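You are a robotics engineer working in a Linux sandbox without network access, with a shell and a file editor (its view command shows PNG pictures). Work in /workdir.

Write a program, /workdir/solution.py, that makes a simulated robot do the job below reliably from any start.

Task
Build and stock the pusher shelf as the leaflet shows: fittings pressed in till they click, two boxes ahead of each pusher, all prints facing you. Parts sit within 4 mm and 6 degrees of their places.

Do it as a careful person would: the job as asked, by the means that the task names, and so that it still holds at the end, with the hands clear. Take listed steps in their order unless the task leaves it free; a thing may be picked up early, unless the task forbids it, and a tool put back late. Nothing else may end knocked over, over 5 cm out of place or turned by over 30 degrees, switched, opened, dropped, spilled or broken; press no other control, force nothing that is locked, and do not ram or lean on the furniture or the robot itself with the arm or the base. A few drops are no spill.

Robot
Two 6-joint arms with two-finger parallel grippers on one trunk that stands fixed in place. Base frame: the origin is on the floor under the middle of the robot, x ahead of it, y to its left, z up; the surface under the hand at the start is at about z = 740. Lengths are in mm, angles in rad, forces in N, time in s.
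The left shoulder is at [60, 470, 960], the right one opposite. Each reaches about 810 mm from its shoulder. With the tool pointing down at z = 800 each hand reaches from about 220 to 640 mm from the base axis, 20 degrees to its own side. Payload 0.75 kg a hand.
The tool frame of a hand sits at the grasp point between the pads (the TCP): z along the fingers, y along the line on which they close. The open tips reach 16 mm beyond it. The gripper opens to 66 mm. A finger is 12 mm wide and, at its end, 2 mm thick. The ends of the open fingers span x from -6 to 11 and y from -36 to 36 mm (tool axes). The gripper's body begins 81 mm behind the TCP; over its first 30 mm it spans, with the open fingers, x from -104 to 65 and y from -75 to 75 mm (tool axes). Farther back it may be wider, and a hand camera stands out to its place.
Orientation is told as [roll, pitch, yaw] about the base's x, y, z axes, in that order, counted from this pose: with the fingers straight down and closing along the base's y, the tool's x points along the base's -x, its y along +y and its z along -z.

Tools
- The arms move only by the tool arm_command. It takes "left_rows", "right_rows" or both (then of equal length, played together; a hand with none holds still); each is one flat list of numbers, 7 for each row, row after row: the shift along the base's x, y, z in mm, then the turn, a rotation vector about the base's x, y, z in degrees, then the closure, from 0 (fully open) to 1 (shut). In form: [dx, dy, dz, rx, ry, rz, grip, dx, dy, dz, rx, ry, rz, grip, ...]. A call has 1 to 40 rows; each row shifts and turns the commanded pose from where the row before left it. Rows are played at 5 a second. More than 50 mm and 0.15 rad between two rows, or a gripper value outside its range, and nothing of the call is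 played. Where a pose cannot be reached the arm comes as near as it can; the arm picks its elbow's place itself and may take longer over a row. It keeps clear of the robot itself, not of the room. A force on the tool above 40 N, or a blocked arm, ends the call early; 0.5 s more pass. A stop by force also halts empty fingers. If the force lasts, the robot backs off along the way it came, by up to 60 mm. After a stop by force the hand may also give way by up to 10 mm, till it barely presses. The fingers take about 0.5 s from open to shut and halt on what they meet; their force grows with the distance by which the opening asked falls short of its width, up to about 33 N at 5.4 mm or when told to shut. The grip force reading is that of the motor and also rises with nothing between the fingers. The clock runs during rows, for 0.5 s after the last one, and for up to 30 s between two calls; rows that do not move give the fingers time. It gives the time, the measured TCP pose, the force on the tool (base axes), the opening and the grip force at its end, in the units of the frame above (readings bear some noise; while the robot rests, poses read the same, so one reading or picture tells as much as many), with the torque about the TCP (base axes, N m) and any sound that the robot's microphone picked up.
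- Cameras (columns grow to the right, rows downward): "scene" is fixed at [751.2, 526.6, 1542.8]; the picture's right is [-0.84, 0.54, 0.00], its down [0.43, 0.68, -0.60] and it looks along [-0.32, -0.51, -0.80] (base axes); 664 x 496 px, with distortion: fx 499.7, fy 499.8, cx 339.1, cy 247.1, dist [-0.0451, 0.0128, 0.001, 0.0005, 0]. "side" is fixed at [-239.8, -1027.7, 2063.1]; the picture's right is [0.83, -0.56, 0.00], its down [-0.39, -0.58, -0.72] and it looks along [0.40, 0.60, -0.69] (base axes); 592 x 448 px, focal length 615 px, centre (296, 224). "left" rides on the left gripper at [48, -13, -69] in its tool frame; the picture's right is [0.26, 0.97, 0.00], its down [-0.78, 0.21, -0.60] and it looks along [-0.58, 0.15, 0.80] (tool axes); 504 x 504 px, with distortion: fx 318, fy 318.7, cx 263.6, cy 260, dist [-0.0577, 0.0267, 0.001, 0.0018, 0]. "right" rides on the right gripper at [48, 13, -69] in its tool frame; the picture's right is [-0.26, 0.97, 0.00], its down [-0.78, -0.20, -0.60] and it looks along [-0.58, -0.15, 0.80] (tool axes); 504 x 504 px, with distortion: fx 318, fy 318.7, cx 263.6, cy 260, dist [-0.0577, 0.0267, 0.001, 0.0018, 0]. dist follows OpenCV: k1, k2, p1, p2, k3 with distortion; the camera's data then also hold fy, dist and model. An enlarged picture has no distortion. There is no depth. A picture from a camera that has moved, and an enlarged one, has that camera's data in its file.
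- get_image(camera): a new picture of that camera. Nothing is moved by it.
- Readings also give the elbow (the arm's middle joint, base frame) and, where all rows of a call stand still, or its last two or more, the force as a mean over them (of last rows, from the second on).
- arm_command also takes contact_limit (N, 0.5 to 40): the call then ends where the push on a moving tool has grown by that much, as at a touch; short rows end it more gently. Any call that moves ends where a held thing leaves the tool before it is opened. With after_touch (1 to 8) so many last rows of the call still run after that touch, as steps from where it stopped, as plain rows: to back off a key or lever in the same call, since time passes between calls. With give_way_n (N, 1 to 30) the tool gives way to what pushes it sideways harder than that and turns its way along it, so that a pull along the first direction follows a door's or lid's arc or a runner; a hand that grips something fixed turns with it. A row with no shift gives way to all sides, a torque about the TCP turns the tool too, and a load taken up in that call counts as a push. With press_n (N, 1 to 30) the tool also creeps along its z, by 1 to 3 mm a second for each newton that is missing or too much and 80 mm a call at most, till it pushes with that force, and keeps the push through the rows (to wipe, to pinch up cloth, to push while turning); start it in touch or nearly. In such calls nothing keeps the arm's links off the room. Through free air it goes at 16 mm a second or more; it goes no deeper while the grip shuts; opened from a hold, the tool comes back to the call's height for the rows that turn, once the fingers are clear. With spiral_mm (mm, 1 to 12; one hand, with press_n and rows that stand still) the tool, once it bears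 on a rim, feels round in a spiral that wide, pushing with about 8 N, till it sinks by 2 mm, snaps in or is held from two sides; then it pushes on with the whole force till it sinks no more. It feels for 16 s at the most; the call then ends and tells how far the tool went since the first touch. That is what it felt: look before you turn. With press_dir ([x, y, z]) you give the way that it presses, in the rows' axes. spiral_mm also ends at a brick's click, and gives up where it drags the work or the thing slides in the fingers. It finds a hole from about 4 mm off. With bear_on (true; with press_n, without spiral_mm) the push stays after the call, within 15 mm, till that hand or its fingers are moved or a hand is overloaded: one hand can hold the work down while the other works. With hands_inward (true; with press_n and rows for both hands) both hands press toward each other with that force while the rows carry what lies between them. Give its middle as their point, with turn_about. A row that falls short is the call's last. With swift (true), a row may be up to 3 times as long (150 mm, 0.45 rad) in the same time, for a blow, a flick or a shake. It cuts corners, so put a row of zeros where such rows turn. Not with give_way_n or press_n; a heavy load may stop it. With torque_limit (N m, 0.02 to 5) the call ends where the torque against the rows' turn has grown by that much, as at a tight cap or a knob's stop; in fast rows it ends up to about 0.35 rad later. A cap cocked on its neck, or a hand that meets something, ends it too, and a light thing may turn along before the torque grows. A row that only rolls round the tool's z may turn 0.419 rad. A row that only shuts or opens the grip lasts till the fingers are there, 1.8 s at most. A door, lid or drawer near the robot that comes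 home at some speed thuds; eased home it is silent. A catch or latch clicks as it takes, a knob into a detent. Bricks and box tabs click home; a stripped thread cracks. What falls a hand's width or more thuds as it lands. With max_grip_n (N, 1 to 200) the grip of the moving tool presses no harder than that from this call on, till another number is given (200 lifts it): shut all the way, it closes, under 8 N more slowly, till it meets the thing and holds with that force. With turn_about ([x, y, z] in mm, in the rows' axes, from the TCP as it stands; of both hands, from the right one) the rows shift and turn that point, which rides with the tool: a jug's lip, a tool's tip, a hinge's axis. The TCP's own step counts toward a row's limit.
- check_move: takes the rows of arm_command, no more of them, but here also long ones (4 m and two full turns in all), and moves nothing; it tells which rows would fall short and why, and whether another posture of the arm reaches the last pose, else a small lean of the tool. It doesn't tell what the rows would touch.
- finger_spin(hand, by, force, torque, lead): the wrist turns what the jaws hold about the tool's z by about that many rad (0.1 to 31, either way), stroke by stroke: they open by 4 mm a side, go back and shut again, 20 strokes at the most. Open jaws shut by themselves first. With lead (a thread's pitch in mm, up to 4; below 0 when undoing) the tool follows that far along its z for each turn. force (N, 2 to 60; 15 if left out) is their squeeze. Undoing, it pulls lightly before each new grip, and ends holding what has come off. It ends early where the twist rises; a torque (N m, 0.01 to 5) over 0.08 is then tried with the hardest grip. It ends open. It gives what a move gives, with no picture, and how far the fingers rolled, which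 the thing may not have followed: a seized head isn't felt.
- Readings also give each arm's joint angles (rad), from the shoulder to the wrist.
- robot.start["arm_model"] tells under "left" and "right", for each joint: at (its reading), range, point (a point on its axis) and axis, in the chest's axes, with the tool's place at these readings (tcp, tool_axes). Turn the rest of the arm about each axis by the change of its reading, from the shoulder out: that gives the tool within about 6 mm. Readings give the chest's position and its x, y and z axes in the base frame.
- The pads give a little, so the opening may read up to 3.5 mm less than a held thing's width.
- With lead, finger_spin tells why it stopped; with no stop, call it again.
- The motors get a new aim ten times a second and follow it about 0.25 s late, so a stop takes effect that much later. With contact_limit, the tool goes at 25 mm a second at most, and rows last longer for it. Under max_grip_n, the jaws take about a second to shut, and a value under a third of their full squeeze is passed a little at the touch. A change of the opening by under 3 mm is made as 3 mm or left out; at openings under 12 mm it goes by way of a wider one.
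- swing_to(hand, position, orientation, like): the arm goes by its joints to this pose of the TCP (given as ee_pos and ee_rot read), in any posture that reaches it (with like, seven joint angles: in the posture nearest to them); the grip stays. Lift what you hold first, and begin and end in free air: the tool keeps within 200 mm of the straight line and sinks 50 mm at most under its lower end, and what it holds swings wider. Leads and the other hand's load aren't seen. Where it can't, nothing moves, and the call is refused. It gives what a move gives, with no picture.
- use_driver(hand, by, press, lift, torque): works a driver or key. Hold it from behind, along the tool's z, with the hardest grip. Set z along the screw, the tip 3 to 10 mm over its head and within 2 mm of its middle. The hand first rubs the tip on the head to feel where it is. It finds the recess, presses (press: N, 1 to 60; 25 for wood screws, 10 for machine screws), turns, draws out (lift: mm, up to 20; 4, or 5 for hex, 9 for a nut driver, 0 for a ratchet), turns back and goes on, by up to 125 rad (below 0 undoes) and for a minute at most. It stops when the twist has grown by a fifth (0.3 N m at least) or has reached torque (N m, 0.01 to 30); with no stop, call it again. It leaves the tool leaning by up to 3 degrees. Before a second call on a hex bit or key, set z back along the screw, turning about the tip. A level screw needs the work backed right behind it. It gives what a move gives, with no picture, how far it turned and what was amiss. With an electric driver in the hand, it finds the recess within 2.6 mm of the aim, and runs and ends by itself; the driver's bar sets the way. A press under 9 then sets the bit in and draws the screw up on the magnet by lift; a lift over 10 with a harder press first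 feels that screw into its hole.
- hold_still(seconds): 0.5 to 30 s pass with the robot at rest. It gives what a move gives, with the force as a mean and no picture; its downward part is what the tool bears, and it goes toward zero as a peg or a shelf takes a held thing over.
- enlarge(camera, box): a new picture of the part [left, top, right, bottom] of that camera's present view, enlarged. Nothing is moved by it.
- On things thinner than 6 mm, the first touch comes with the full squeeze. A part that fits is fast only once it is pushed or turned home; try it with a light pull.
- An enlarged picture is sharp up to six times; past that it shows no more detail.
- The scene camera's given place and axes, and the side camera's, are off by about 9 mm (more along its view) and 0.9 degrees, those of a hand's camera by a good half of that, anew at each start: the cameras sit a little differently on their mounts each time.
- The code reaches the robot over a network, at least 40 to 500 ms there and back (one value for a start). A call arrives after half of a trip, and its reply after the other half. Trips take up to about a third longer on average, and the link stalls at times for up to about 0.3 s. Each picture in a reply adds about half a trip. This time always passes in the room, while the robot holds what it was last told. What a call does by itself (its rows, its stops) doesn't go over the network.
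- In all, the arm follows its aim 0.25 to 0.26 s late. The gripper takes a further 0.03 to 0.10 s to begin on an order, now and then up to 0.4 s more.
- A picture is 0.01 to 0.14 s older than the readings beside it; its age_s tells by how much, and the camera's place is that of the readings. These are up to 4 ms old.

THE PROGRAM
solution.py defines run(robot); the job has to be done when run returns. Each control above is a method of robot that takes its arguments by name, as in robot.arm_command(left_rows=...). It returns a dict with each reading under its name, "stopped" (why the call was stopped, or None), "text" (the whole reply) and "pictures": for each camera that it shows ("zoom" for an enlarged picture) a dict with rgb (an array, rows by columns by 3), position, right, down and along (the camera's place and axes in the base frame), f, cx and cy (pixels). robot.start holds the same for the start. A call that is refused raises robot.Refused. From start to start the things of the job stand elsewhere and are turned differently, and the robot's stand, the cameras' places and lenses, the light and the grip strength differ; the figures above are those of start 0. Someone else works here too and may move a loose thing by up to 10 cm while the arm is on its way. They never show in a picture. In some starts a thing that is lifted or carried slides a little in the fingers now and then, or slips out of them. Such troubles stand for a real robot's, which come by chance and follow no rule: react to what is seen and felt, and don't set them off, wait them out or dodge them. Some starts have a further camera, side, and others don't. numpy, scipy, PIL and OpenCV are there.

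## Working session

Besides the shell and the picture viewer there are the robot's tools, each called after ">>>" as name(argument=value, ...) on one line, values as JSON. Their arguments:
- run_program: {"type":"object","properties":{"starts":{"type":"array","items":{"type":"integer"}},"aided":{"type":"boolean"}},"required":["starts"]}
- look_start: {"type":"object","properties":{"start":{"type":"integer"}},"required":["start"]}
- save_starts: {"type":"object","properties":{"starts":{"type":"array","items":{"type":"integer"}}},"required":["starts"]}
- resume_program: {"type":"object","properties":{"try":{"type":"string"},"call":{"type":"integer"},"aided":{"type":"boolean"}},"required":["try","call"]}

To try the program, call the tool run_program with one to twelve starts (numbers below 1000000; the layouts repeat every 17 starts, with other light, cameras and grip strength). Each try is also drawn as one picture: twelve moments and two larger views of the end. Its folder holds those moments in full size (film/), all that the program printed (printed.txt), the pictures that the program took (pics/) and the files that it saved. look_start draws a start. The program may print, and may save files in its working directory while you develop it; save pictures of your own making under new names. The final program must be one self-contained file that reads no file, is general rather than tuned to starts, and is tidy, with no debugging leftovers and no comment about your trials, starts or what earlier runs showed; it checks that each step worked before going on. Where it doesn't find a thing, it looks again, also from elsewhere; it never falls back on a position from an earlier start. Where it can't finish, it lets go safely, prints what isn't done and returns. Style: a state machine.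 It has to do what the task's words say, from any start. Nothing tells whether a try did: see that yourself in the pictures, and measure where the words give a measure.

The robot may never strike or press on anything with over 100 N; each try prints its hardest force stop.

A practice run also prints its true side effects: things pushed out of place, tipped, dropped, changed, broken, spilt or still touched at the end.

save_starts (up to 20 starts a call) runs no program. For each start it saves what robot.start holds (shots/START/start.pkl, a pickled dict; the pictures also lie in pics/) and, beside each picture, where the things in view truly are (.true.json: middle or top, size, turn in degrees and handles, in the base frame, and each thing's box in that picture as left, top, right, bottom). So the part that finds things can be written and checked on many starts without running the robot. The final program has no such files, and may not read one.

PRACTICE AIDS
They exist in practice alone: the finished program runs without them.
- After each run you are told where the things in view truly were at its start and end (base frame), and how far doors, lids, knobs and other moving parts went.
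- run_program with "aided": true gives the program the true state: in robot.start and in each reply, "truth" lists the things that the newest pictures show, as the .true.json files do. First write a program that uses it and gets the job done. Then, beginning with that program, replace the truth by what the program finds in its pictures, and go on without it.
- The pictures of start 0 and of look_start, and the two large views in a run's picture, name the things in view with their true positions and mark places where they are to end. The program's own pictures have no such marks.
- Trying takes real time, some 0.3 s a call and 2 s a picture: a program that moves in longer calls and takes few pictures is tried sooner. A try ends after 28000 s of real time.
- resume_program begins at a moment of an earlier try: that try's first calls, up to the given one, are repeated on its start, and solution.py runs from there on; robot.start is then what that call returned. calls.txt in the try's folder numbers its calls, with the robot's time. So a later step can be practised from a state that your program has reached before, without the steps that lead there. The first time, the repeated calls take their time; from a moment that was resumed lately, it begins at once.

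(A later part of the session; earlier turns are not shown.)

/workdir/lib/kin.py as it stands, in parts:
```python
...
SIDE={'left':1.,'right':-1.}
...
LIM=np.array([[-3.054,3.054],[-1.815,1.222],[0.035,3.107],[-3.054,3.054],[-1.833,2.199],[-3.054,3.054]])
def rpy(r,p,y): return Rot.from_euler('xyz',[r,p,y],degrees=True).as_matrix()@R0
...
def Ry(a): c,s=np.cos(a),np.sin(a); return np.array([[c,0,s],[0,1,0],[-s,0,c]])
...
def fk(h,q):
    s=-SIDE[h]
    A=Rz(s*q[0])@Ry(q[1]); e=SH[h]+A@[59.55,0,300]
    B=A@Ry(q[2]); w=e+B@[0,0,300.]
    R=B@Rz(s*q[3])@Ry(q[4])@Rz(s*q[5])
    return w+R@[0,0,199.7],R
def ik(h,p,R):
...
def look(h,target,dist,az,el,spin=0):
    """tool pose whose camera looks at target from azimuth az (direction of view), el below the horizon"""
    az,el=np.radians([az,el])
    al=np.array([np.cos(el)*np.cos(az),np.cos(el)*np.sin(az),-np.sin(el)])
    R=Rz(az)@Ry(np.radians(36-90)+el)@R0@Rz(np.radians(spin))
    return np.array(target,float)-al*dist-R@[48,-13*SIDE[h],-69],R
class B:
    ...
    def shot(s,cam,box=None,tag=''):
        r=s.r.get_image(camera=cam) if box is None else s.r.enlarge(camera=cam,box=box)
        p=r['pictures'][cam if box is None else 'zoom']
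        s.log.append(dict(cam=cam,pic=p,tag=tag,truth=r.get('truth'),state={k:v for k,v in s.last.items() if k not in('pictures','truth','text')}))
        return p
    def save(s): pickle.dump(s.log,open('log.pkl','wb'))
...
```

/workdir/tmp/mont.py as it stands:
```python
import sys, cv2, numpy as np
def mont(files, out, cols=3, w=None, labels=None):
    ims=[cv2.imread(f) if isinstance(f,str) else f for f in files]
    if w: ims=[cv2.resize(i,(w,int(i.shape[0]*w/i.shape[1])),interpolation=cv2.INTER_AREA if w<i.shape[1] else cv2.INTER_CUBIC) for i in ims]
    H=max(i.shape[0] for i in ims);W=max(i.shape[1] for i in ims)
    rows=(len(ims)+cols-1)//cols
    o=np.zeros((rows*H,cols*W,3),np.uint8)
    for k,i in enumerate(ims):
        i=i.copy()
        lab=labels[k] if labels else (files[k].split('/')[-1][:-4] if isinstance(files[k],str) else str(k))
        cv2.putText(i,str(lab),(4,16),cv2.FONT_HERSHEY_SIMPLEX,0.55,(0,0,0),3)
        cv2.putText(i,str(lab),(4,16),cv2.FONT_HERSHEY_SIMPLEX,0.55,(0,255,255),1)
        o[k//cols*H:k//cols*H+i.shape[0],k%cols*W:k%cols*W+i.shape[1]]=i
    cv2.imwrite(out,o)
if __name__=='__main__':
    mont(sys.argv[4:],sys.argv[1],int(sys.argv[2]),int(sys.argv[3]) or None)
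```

View /workdir/tmp/a.png

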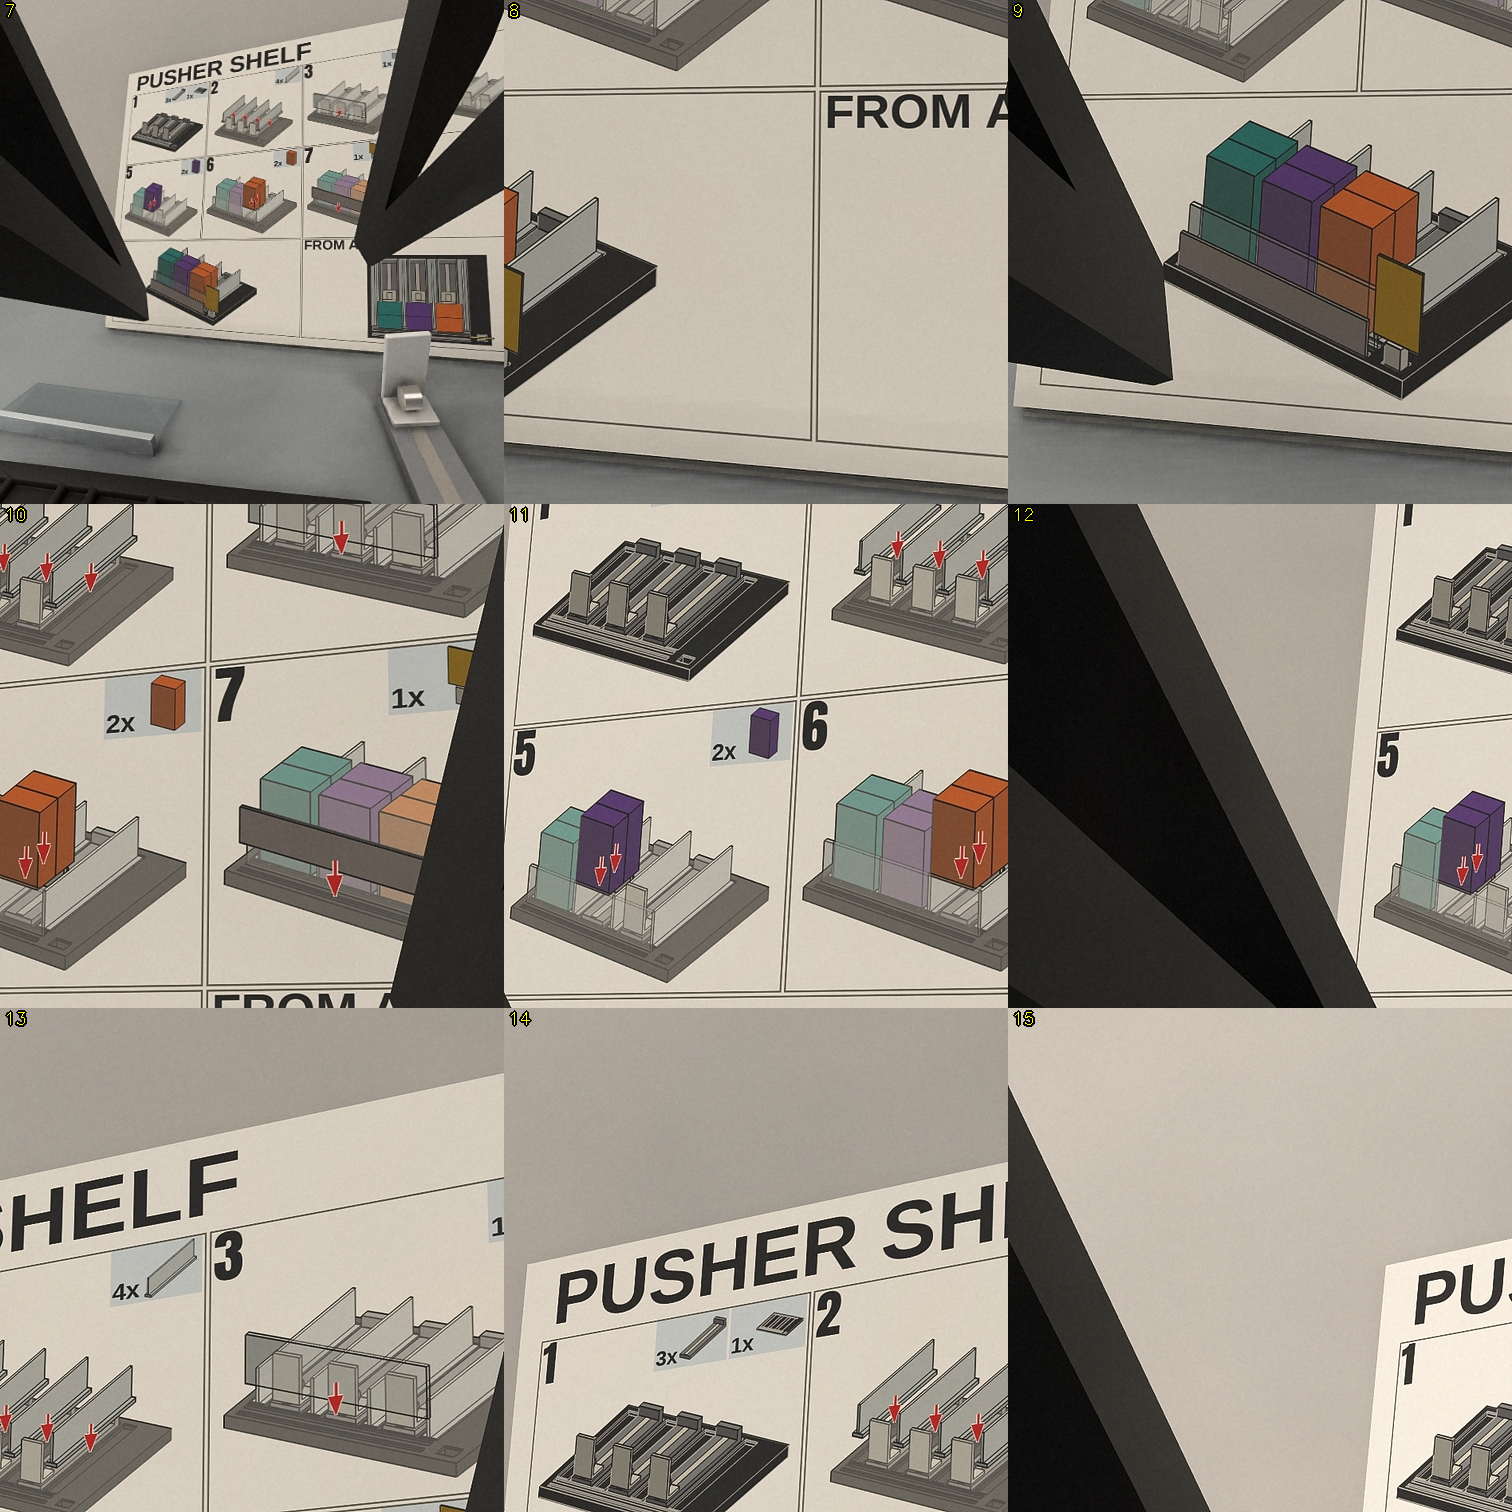

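View /workdir/tmp/b.png

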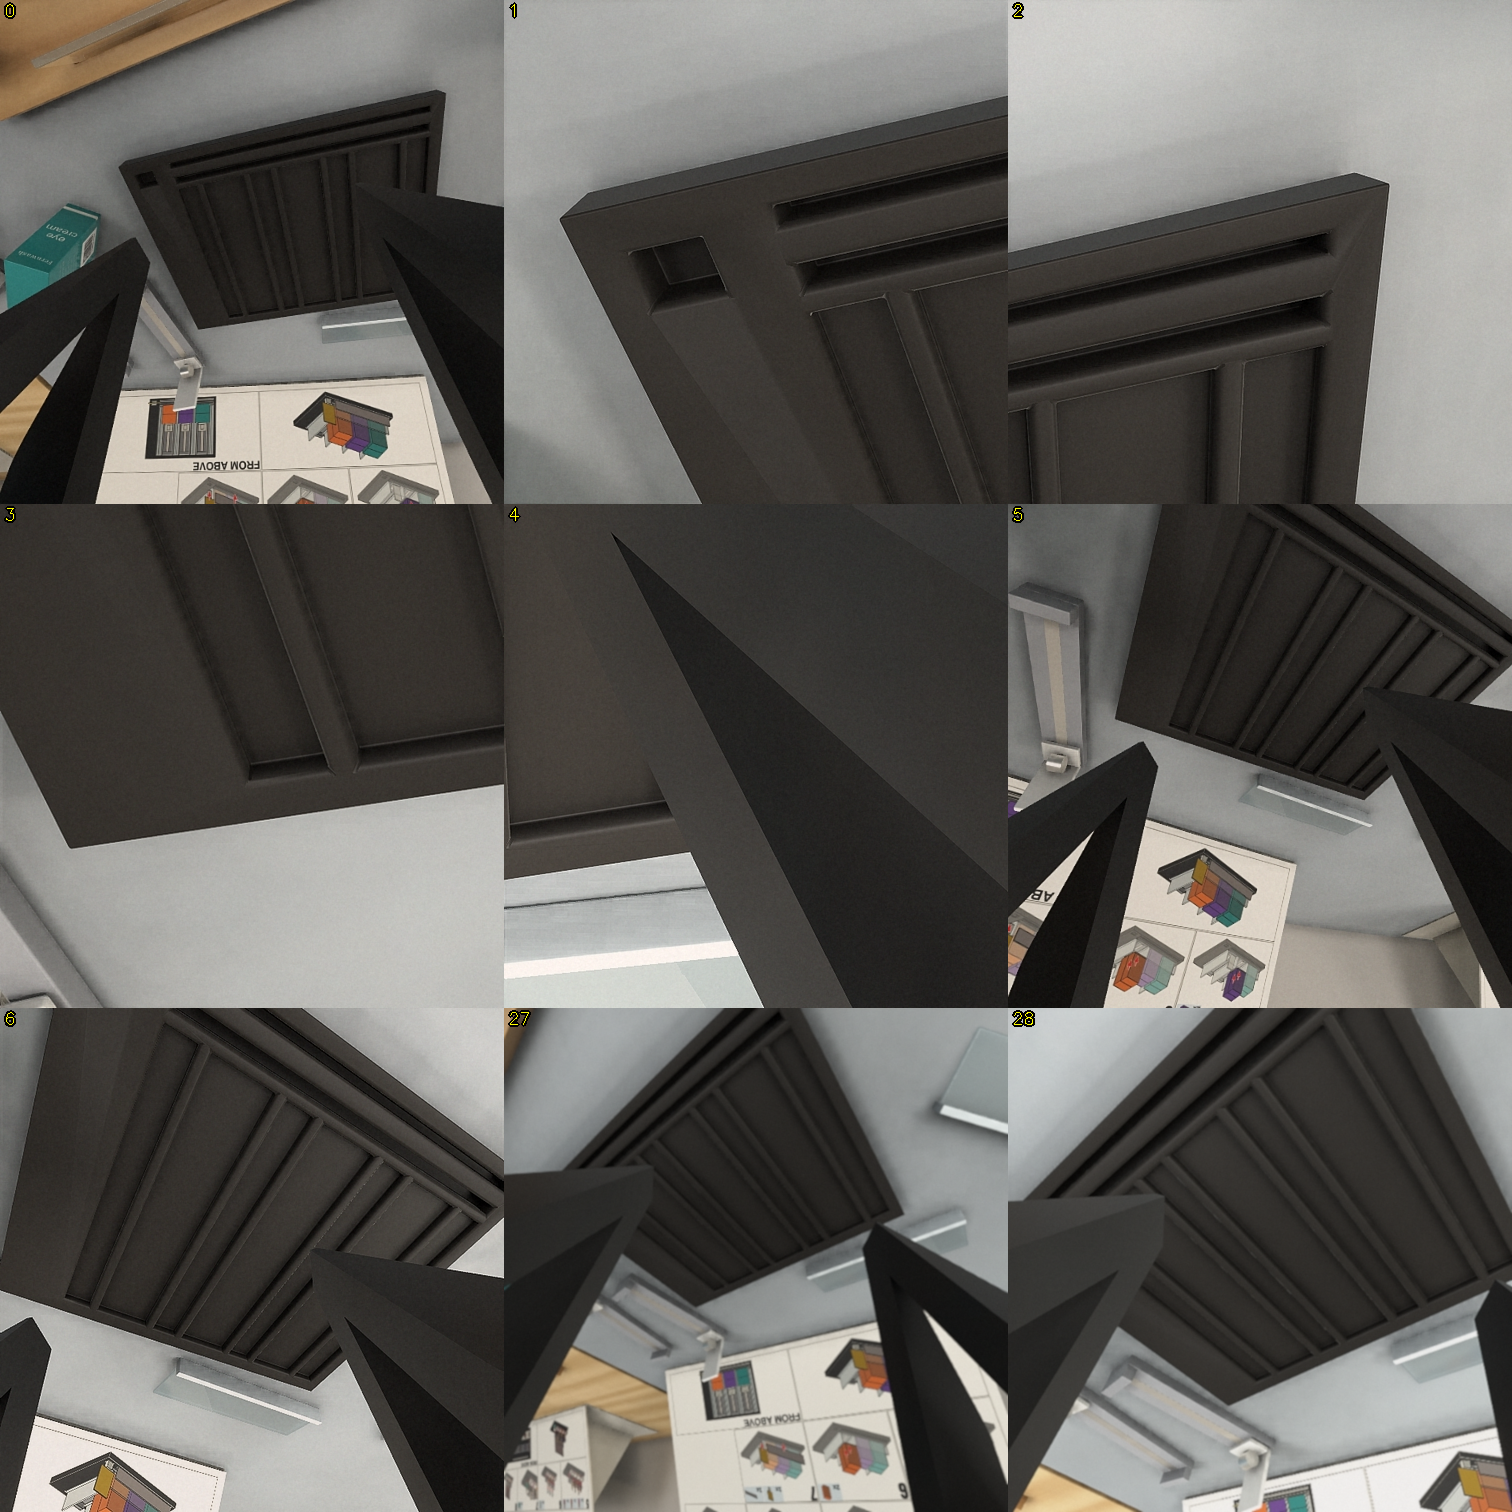

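View /workdir/tmp/c.png

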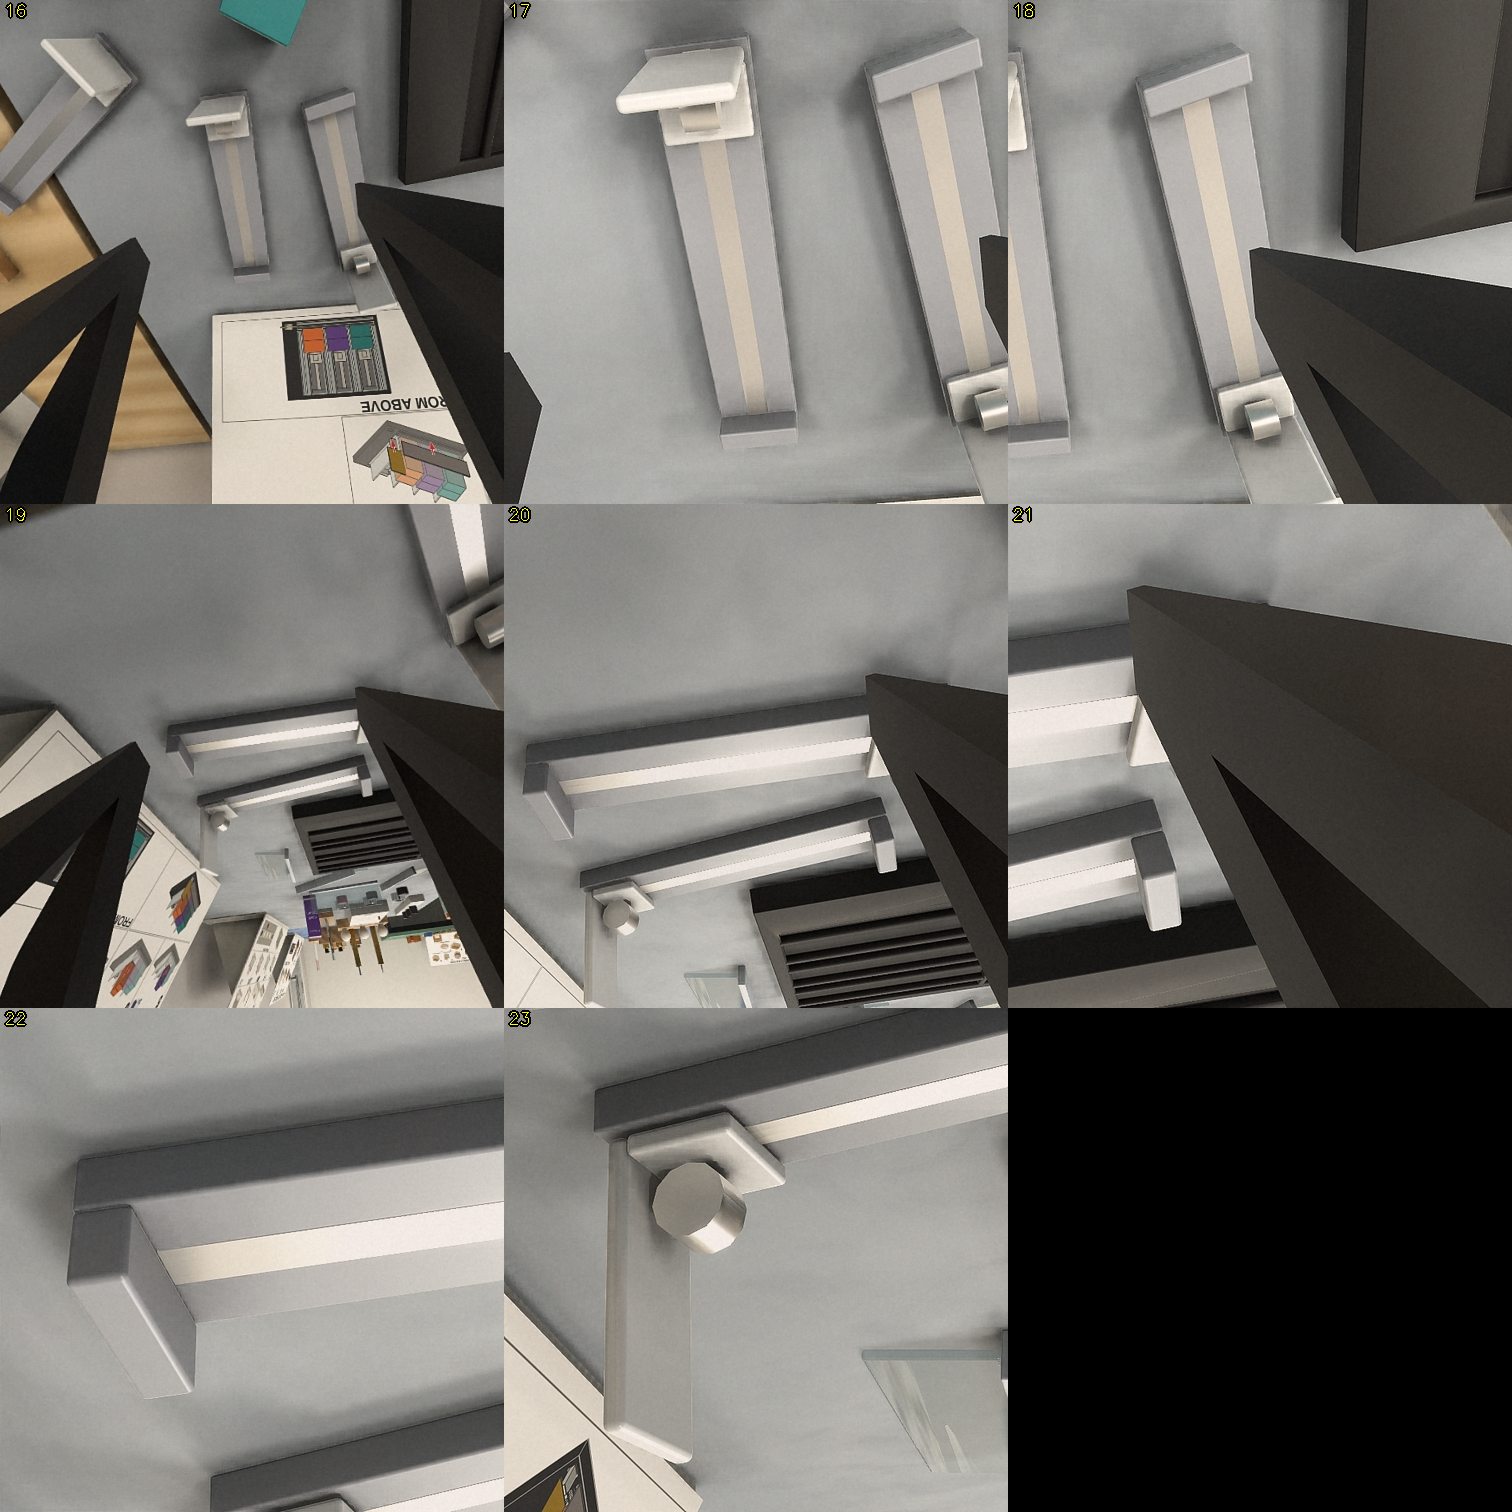

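View /workdir/tmp/d.png

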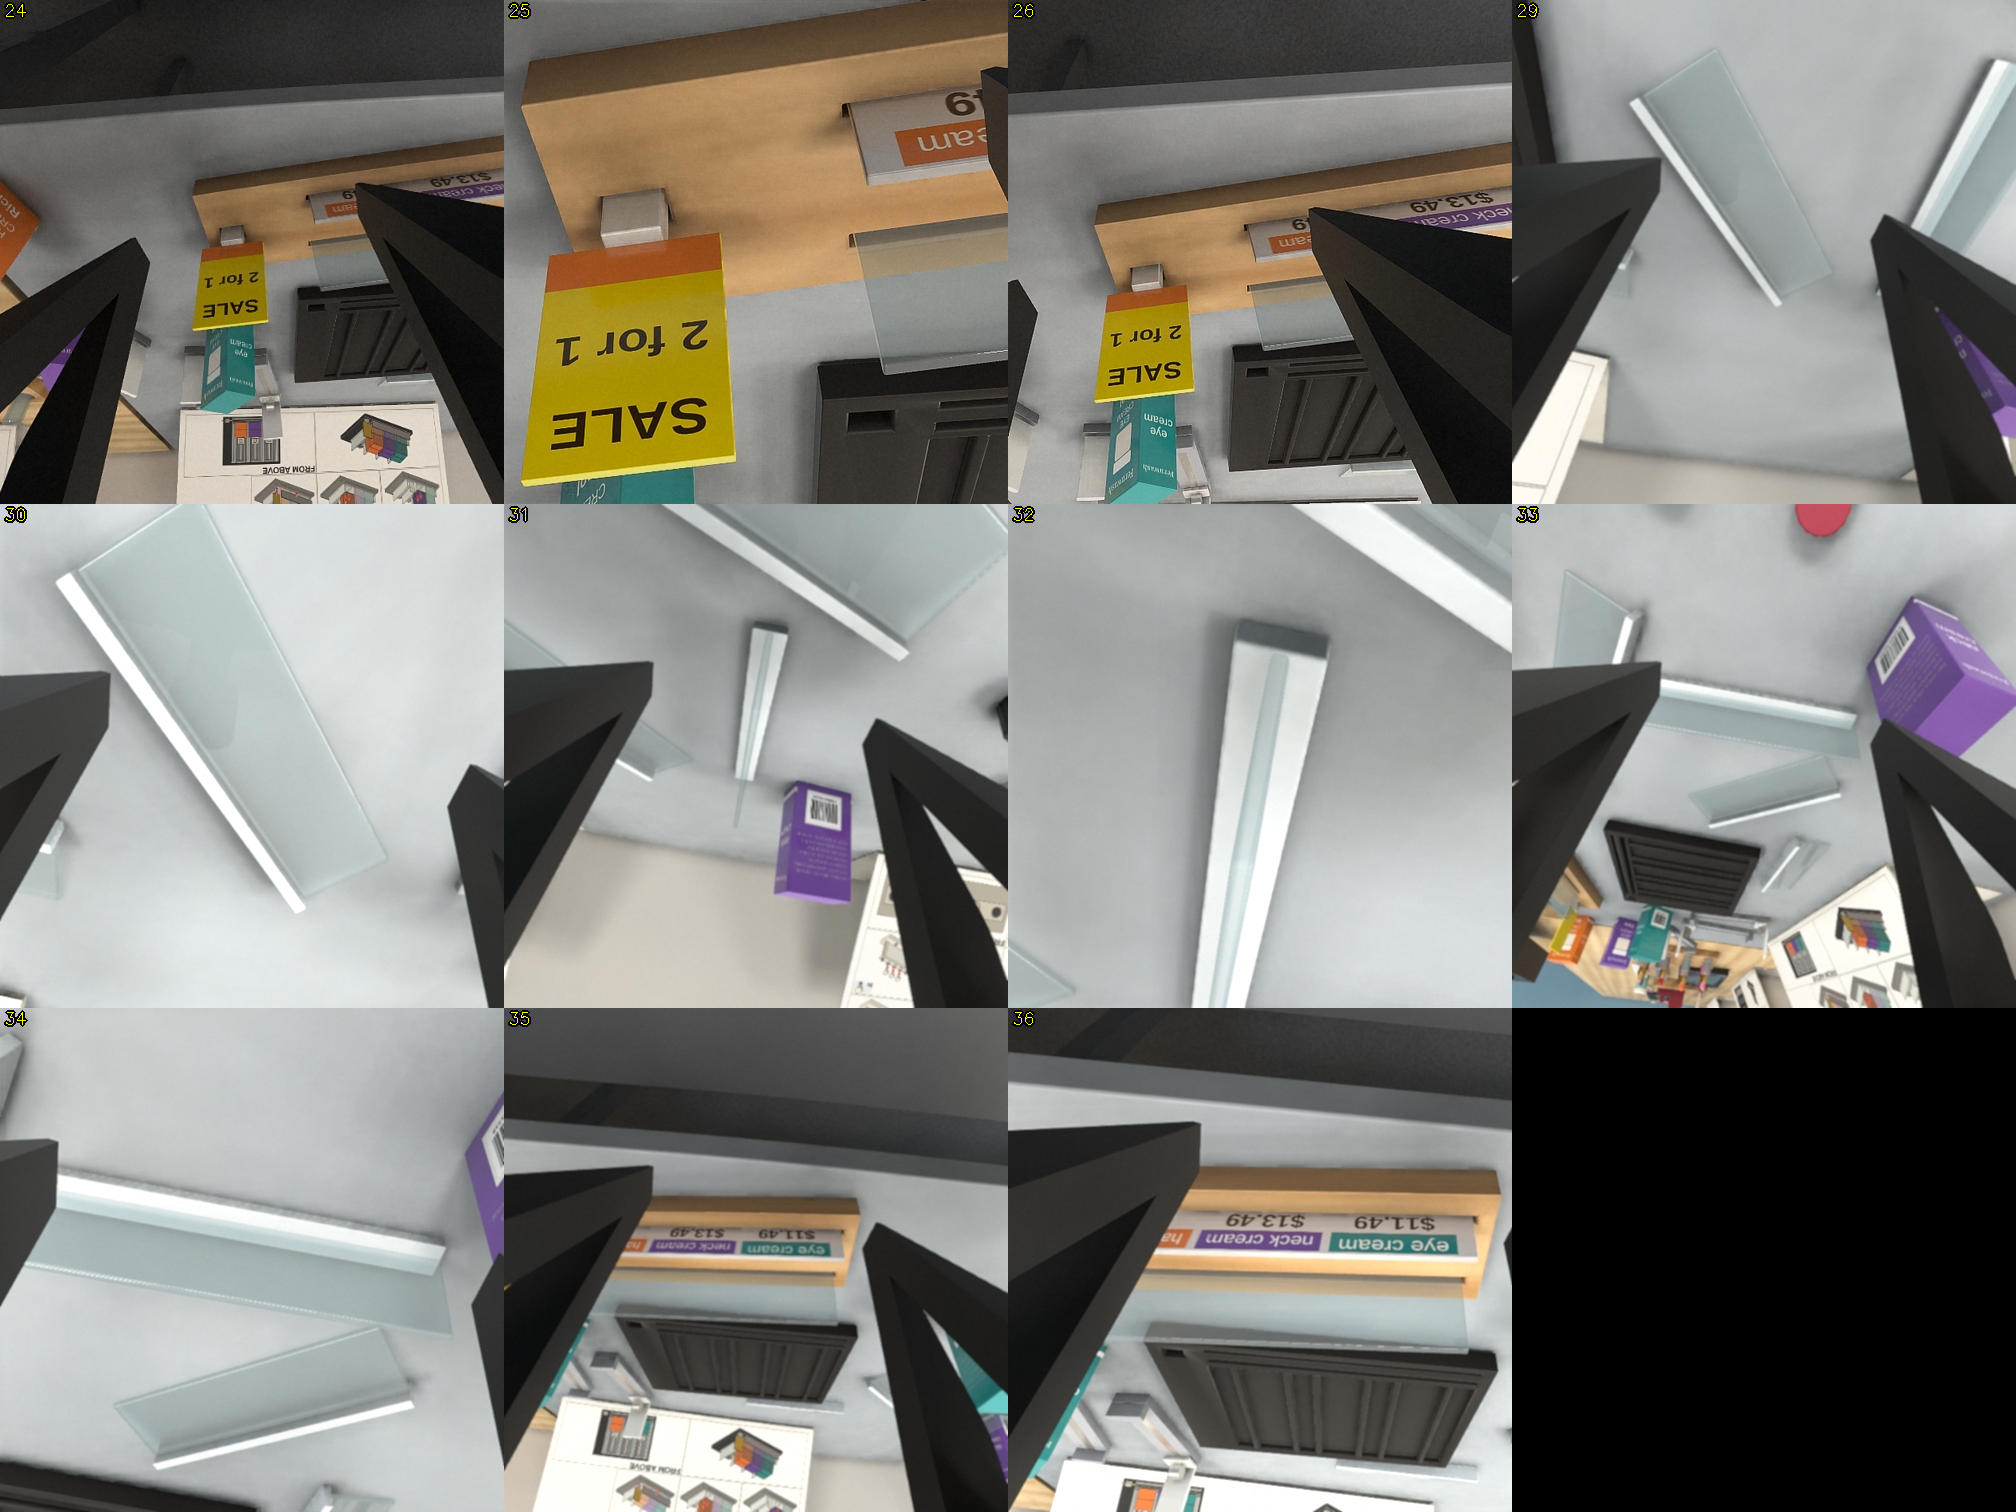

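```bash
cd /workdir
cat > tmp/m1.py <<'E'
import sys,pickle,cv2,numpy as np
from scipy.optimize import least_squares
from scipy.spatial.transform import Rotation as Rot
np.set_printoptions(suppress=True,precision=2,linewidth=160)
L=pickle.load(open('runs/004_start0/log.pkl','rb'))
def cam(p): return np.array([p['right'],p['down'],p['along']]).T,p['position']
obs=[(1,(114,-88.5,16),(57,218)),(1,(114,-88.5,0),(86,193)),(2,(-114,-88.5,16),(381,185)),(2,(-114,-88.5,0),(348,173)),(3,(114,88.5,16),(71,344))]
W=lambda X:np.array([493,-25,740])+np.array([[0,1,0],[-1,0,0],[0,0,1]])@X
C,p=cam(L[1]['pic'])
def proj(i,X,x):
    c=L[i]['pic'];v=(Rot.from_rotvec(x[3:]).as_matrix()@C).T@(W(X)-p-x[:3]);return v[:2]/v[2]*c['f']+[c['cx'],c['cy']]
r=least_squares(lambda x:np.concatenate([proj(i,np.array(X),x)-u for i,X,u in obs]),np.zeros(6))
print(r.x[:3],np.degrees(r.x[3:]),r.fun)
outs=[]
for i,(x0,y1) in [(1,(50,-30)),(2,(-120,-30)),(3,(50,95))]:
    S=10;n=70
    src=np.float32([proj(i,np.array([x0+a,y1-b,16]),r.x) for a,b in[(0,0),(n,0),(n,n),(0,n)]])
    H=cv2.getPerspectiveTransform(src,np.float32([(0,0),(n*S,0),(n*S,n*S),(0,n*S)]))
    o=cv2.warpPerspective(L[i]['pic']['rgb'][:,:,::-1],H,(n*S,n*S),flags=cv2.INTER_CUBIC)
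    o=np.clip((o.astype(float)-15)*3.2,0,255).astype(np.uint8)
    for k in range(0,n,5):
        cv2.line(o,(k*S,0),(k*S,12),(0,255,255),1);cv2.putText(o,str(x0+k),(k*S,25),0,0.4,(0,255,255))
        cv2.line(o,(0,k*S),(12,k*S),(0,255,255),1);cv2.putText(o,str(y1-k),(14,k*S+4),0,0.4,(0,255,255))
        for j in range(0,n,5): cv2.circle(o,(k*S,j*S),1,(0,0,255),-1)
    outs.append(o)
cv2.imwrite('tmp/a.png',np.hstack(outs))
print((np.array([[0,1,0],[-1,0,0],[0,0,1]]).T@(p+r.x[:3]-[493,-25,740])))
E
python3 tmp/m1.py
```

```text
[ 0.22  9.73 -4.76] [-1.3   0.99  2.02] [-2.7   2.1   3.23 -2.26  2.31  0.5  -2.72 -0.59 -0.11  0.1 ]
[ -16.43 -140.98  238.94]
```

View /workdir/tmp/a.png

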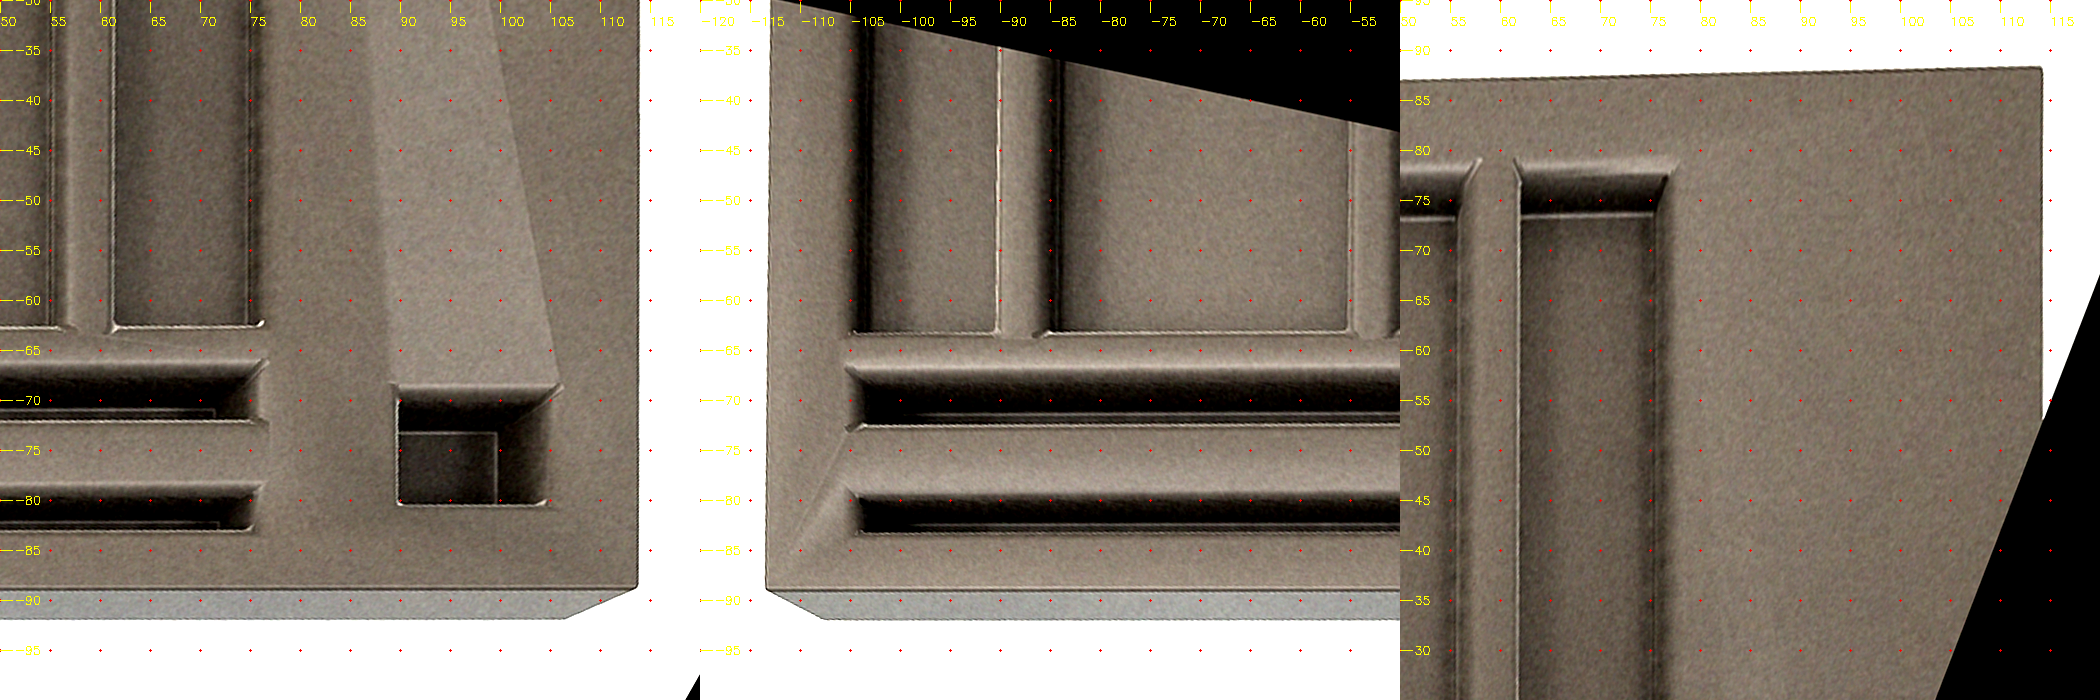

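```bash
cd /workdir; cat >> lib/kin.py <<'E'
    def jmove(s,h,q1,g=None,hold=2,**kw):
        p0,Rc=s.cmd[h]; q0=ik(h,p0,Rc)
        if g is not None: s.grip[h]=g
        n=1
        while True:
            P=[(p0,Rc)]+[fk(h,q0+(q1-q0)*k/n) for k in range(1,n+1)]
            rows=[list(b[0]-a[0])+list(np.degrees(Rot.from_matrix(b[1]@a[1].T).as_rotvec()))+[s.grip[h]] for a,b in zip(P,P[1:])]
            A=np.array(rows)
            if np.linalg.norm(A[:,:3],axis=1).max()<48 and np.linalg.norm(A[:,3:6],axis=1).max()<8.3: break
            n+=1
        rows+=[[0]*6+[s.grip[h]]]*hold
        for k in range(0,len(rows),40):
            s.last=s.r.arm_command(**{h+'_rows':[float(x) for r in rows[k:k+40] for x in r]},**kw)
            bad=[k for k in s.last if 'reach' in k]
            if bad or s.last['stopped']: print('BAD',s.last['stopped'],[s.last[k] for k in bad])
        s.cmd[h]=P[-1]
        s.log.append(dict(tag='move',h=h,cmd=q1,state={k:v for k,v in s.last.items() if k not in('pictures','truth','text')}))
def okq(q,m=0.12): return q is not None and (q>LIM[:,0]+m).all() and (q<LIM[:,1]-m).all() and q[4]>0.25 and q[2]>0.6
E
cat lib/kin.py > solution.py; cat >> solution.py <<'E'
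def run(robot):
    b=B(robot); rng=np.random.default_rng(1)
    D=np.array([t for t in robot.start['truth'] if 'deck' in t['name']][0]['centre'])
    park={h:ik(h,np.array([300,420*SIDE[h],1050.]),rpy(0,0,0)) for h in SIDE}
    for h in SIDE: b.jmove(h,park[h])
    for h in SIDE:
        Q=[]
        while len(Q)<26:
            p,R=look(h,D+rng.normal(0,25,3)*[1,1,0],rng.uniform(230,450),rng.uniform(-110,110),rng.uniform(30,75),rng.uniform(-25,25))
            R=R@Ry(-0.2)
            q=ik(h,p,R)
            if okq(q) and p[2]>880 and p[0]<D[0]+80 and p[1]*SIDE[h]>-120 and R[2,2]<-0.7: Q.append(q)
        cur=park[h]
        while Q:
            i=np.argmin([np.abs(q-cur).max() for q in Q]); cur=Q.pop(i)
            b.jmove(h,cur); b.shot(h,tag='cal')
        b.jmove(h,ik(h,np.array([560,220*SIDE[h],1050.]),rpy(0,-45,0)))
        for g in (0,0.25,0.5,0.75,1,0):
            b.jmove(h,ik(h,np.array([560,220*SIDE[h],1050.]),rpy(0,-45,0)),g=g,hold=3)
            if g==0 and b.log[-2]['tag']=='fing': break
            b.shot(h,tag='fing')
        b.jmove(h,park[h])
    b.shot('scene',tag='scene')
    b.save()
E
```

```text
(no output)
```

>>> run_program(starts=[0,2,10,13], aided=true)

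```text
start 0: the program ran to its end; ended at 160 s after 133 calls; force stops 0; side effects: none; picture: runs/005_start0/film.png
truly, at the start (base frame, mm): pusher shelf deck middle [493.0, -25.0, 748.0], turned -90.0 degrees; eye cream box middle [364.0, 176.0, 781.0], turned -174.0 degrees; eye cream box middle [455.0, -206.0, 781.0], turned -36.0 degrees; neck cream box middle [609.0, 360.0, 781.0], turned 85.0 degrees; neck cream box middle [392.0, -316.0, 781.0], turned 159.0 degrees; hand cream box middle [335.0, 313.0, 781.0], turned 103.0 degrees; hand cream box middle [294.0, -343.0, 781.0], turned -167.0 degrees; price strip middle [288.0, -48.0, 764.0], turned -84.0 degrees; lane divider middle [557.0, 194.0, 745.0], turned 132.0 degrees; lane divider middle [629.0, 57.0, 745.0], turned -3.0 degrees; lane divider middle [411.0, 274.0, 745.0], turned 162.0 degrees; lane divider middle [533.0, 292.0, 762.0], turned -86.0 degrees; front fence middle [328.0, -44.0, 771.0], turned -84.0 degrees; pusher track middle [585.0, -178.0, 750.0], turned 97.0 degrees; pusher track middle [570.0, -254.0, 750.0], turned -96.0 degrees; pusher track middle [498.0, -364.0, 751.0], turned -155.0 degrees
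truly, at the end (base frame, mm): pusher shelf deck middle [493.0, -25.0, 748.0], turned -90.0 degrees; eye cream box middle [364.0, 176.0, 781.0], turned -174.0 degrees; eye cream box middle [455.0, -206.0, 781.0], turned -36.0 degrees; neck cream box middle [609.0, 360.0, 781.0], turned 85.0 degrees; neck cream box middle [392.0, -316.0, 781.0], turned 159.0 degrees; hand cream box middle [335.0, 313.0, 781.0], turned 103.0 degrees; hand cream box middle [294.0, -343.0, 781.0], turned -167.0 degrees; price strip middle [288.0, -48.0, 764.0], turned -84.0 degrees; lane divider middle [557.0, 194.0, 745.0], turned 132.0 degrees; lane divider middle [629.0, 57.0, 745.0], turned -3.0 degrees; lane divider middle [411.0, 274.0, 745.0], turned 162.0 degrees; lane divider middle [533.0, 292.0, 762.0], turned -86.0 degrees; front fence middle [328.0, -44.0, 771.0], turned -84.0 degrees; pusher track middle [585.0, -178.0, 750.0], turned 97.0 degrees; pusher track middle [570.0, -254.0, 750.0], turned -96.0 degrees; pusher track middle [498.0, -364.0, 751.0], turned -155.0 degrees

start 2: the program ran to its end; ended at 164 s after 133 calls; force stops 0; side effects: none; picture: runs/005_start2/film.png
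truly, at the start (base frame, mm): pusher shelf deck middle [564.0, -88.0, 748.0], turned -179.0 degrees; eye cream box middle [689.0, 229.0, 781.0], turned 90.0 degrees; eye cream box middle [490.0, -354.0, 781.0], turned 37.0 degrees; neck cream box middle [329.0, 235.0, 781.0], turned -15.0 degrees; neck cream box middle [366.0, -291.0, 781.0], turned -84.0 degrees; hand cream box middle [431.0, 305.0, 781.0], turned 48.0 degrees; hand cream box middle [304.0, -256.0, 781.0], turned 12.0 degrees; price strip middle [347.0, -53.0, 764.0], turned -96.0 degrees; lane divider middle [598.0, 121.0, 762.0], turned -97.0 degrees; lane divider middle [345.0, 141.0, 745.0], turned 87.0 degrees; lane divider middle [628.0, 76.0, 762.0], turned -92.0 degrees; lane divider middle [473.0, 214.0, 762.0], turned -88.0 degrees; front fence middle [387.0, -57.0, 771.0], turned -96.0 degrees; pusher track middle [375.0, -406.0, 750.0], turned -64.0 degrees; pusher track middle [518.0, -258.0, 750.0], turned 124.0 degrees; pusher track middle [652.0, -305.0, 750.0], turned 18.0 degrees
truly, at the end (base frame, mm): pusher shelf deck middle [564.0, -88.0, 748.0], turned -179.0 degrees; eye cream box middle [689.0, 229.0, 781.0], turned 90.0 degrees; eye cream box middle [490.0, -354.0, 781.0], turned 37.0 degrees; neck cream box middle [329.0, 235.0, 781.0], turned -15.0 degrees; neck cream box middle [366.0, -291.0, 781.0], turned -84.0 degrees; hand cream box middle [431.0, 305.0, 781.0], turned 48.0 degrees; hand cream box middle [304.0, -256.0, 781.0], turned 12.0 degrees; price strip middle [347.0, -53.0, 764.0], turned -96.0 degrees; lane divider middle [598.0, 121.0, 762.0], turned -97.0 degrees; lane divider middle [345.0, 141.0, 745.0], turned 87.0 degrees; lane divider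 middle [628.0, 76.0, 762.0], turned -92.0 degrees; lane divider middle [473.0, 214.0, 762.0], turned -88.0 degrees; front fence middle [387.0, -57.0, 771.0], turned -96.0 degrees; pusher track middle [375.0, -406.0, 750.0], turned -64.0 degrees; pusher track middle [518.0, -258.0, 750.0], turned 124.0 degrees; pusher track middle [652.0, -305.0, 750.0], turned 18.0 degrees

start 10: the program ran to its end; ended at 158 s after 133 calls; force stops 0; side effects: none; picture: runs/005_start10/film.png
truly, at the start (base frame, mm): pusher shelf deck middle [569.0, 12.0, 748.0], turned 8.0 degrees; eye cream box middle [357.0, 192.0, 781.0], turned -100.0 degrees; eye cream box middle [278.0, -285.0, 781.0], turned -180.0 degrees; neck cream box middle [331.0, 275.0, 781.0], turned 115.0 degrees; neck cream box middle [410.0, -140.0, 781.0], turned 82.0 degrees; hand cream box middle [304.0, 349.0, 781.0], turned 155.0 degrees; hand cream box middle [544.0, -267.0, 781.0], turned 163.0 degrees; price strip middle [298.0, 18.0, 764.0], turned -90.0 degrees; lane divider middle [486.0, 173.0, 745.0], turned 91.0 degrees; lane divider middle [679.0, 348.0, 745.0], turned -10.0 degrees; lane divider middle [547.0, 262.0, 745.0], turned 65.0 degrees; lane divider middle [559.0, 371.0, 745.0], turned -53.0 degrees; front fence middle [338.0, 18.0, 771.0], turned -90.0 degrees; pusher track middle [609.0, -147.0, 750.0], turned -106.0 degrees; pusher track middle [442.0, -207.0, 750.0], turned -96.0 degrees; pusher track middle [390.0, -338.0, 751.0], turned -49.0 degrees
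truly, at the end (base frame, mm): pusher shelf deck middle [569.0, 12.0, 748.0], turned 8.0 degrees; eye cream box middle [357.0, 192.0, 781.0], turned -100.0 degrees; eye cream box middle [278.0, -285.0, 781.0], turned -180.0 degrees; neck cream box middle [331.0, 275.0, 781.0], turned 115.0 degrees; neck cream box middle [410.0, -140.0, 781.0], turned 82.0 degrees; hand cream box middle [304.0, 349.0, 781.0], turned 155.0 degrees; hand cream box middle [544.0, -267.0, 781.0], turned 163.0 degrees; price strip middle [298.0, 18.0, 764.0], turned -90.0 degrees; lane divider middle [486.0, 173.0, 745.0], turned 91.0 degrees; lane divider middle [679.0, 348.0, 745.0], turned -10.0 degrees; lane divider middle [547.0, 262.0, 745.0], turned 65.0 degrees; lane divider middle [559.0, 371.0, 745.0], turned -53.0 degrees; front fence middle [338.0, 18.0, 771.0], turned -90.0 degrees; pusher track middle [609.0, -147.0, 750.0], turned -106.0 degrees; pusher track middle [442.0, -207.0, 750.0], turned -96.0 degrees; pusher track middle [390.0, -338.0, 751.0], turned -49.0 degrees

start 13: the program ran to its end; ended at 135 s after 133 calls; force stops 0; side effects: none; picture: runs/005_start13/film.png
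truly, at the start (base frame, mm): pusher shelf deck middle [525.0, 28.0, 748.0], turned -90.0 degrees; eye cream box middle [394.0, 300.0, 781.0], turned -17.0 degrees; eye cream box middle [477.0, -146.0, 781.0], turned 49.0 degrees; neck cream box middle [330.0, 379.0, 781.0], turned -11.0 degrees; neck cream box middle [346.0, -163.0, 781.0], turned -122.0 degrees; hand cream box middle [400.0, 377.0, 781.0], turned 6.0 degrees; hand cream box middle [370.0, -253.0, 781.0], turned -92.0 degrees; price strip middle [286.0, 49.0, 764.0], turned -91.0 degrees; lane divider middle [592.0, 191.0, 762.0], turned -72.0 degrees; lane divider middle [347.0, 208.0, 745.0], turned 111.0 degrees; lane divider middle [517.0, 286.0, 762.0], turned -113.0 degrees; lane divider middle [722.0, 341.0, 745.0], turned -80.0 degrees; front fence middle [326.0, 48.0, 771.0], turned -91.0 degrees; pusher track middle [590.0, -153.0, 750.0], turned 84.0 degrees; pusher track middle [578.0, -227.0, 750.0], turned -89.0 degrees; pusher track middle [473.0, -310.0, 750.0], turned -67.0 degrees
truly, at the end (base frame, mm): pusher shelf deck middle [525.0, 28.0, 748.0], turned -90.0 degrees; eye cream box middle [394.0, 300.0, 781.0], turned -17.0 degrees; eye cream box middle [477.0, -146.0, 781.0], turned 49.0 degrees; neck cream box middle [330.0, 379.0, 781.0], turned -11.0 degrees; neck cream box middle [346.0, -163.0, 781.0], turned -122.0 degrees; hand cream box middle [400.0, 377.0, 781.0], turned 6.0 degrees; hand cream box middle [370.0, -253.0, 781.0], turned -92.0 degrees; price strip middle [286.0, 49.0, 764.0], turned -91.0 degrees; lane divider middle [592.0, 191.0, 762.0], turned -72.0 degrees; lane divider middle [347.0, 208.0, 745.0], turned 111.0 degrees; lane divider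 middle [517.0, 286.0, 762.0], turned -113.0 degrees; lane divider middle [722.0, 341.0, 745.0], turned -80.0 degrees; front fence middle [326.0, 48.0, 771.0], turned -91.0 degrees; pusher track middle [590.0, -153.0, 750.0], turned 84.0 degrees; pusher track middle [578.0, -227.0, 750.0], turned -89.0 degrees; pusher track middle [473.0, -310.0, 750.0], turned -67.0 degrees
```

```bash
cd /workdir; ls runs; du -sh runs; df -h . | tail -1
```

```text
002_start0
003_start0
004_start0
005_start0
005_start10
005_start13
005_start2
357M	runs
/dev/vda        252G  1.8G   80G   3% /
```

```bash
cd /workdir; python3 - <<'E'
import sys,pickle,cv2,numpy as np
sys.path.insert(0,'tmp')
from mont import mont
L=pickle.load(open('runs/005_start0/log.pkl','rb'))
F=[l for l in L if l['tag']=='fing']
print([(l['cam'],l['state'][l['cam']+'_width']) for l in F])
g=lambda a:(255*(a[:,:,::-1]/255.)**0.6).astype(np.uint8)
mont([g(F[i]['pic']['rgb']) for i in (5,7,9,0,2,4)],'tmp/a.png',3,labels=[5,7,9,0,2,4])
E
```

```text
[('left', 65.9), ('left', 50.0), ('left', 33.0), ('left', 16.0), ('left', 0.0), ('right', 65.9), ('right', 50.0), ('right', 33.0), ('right', 17.0), ('right', 0.0)]
```

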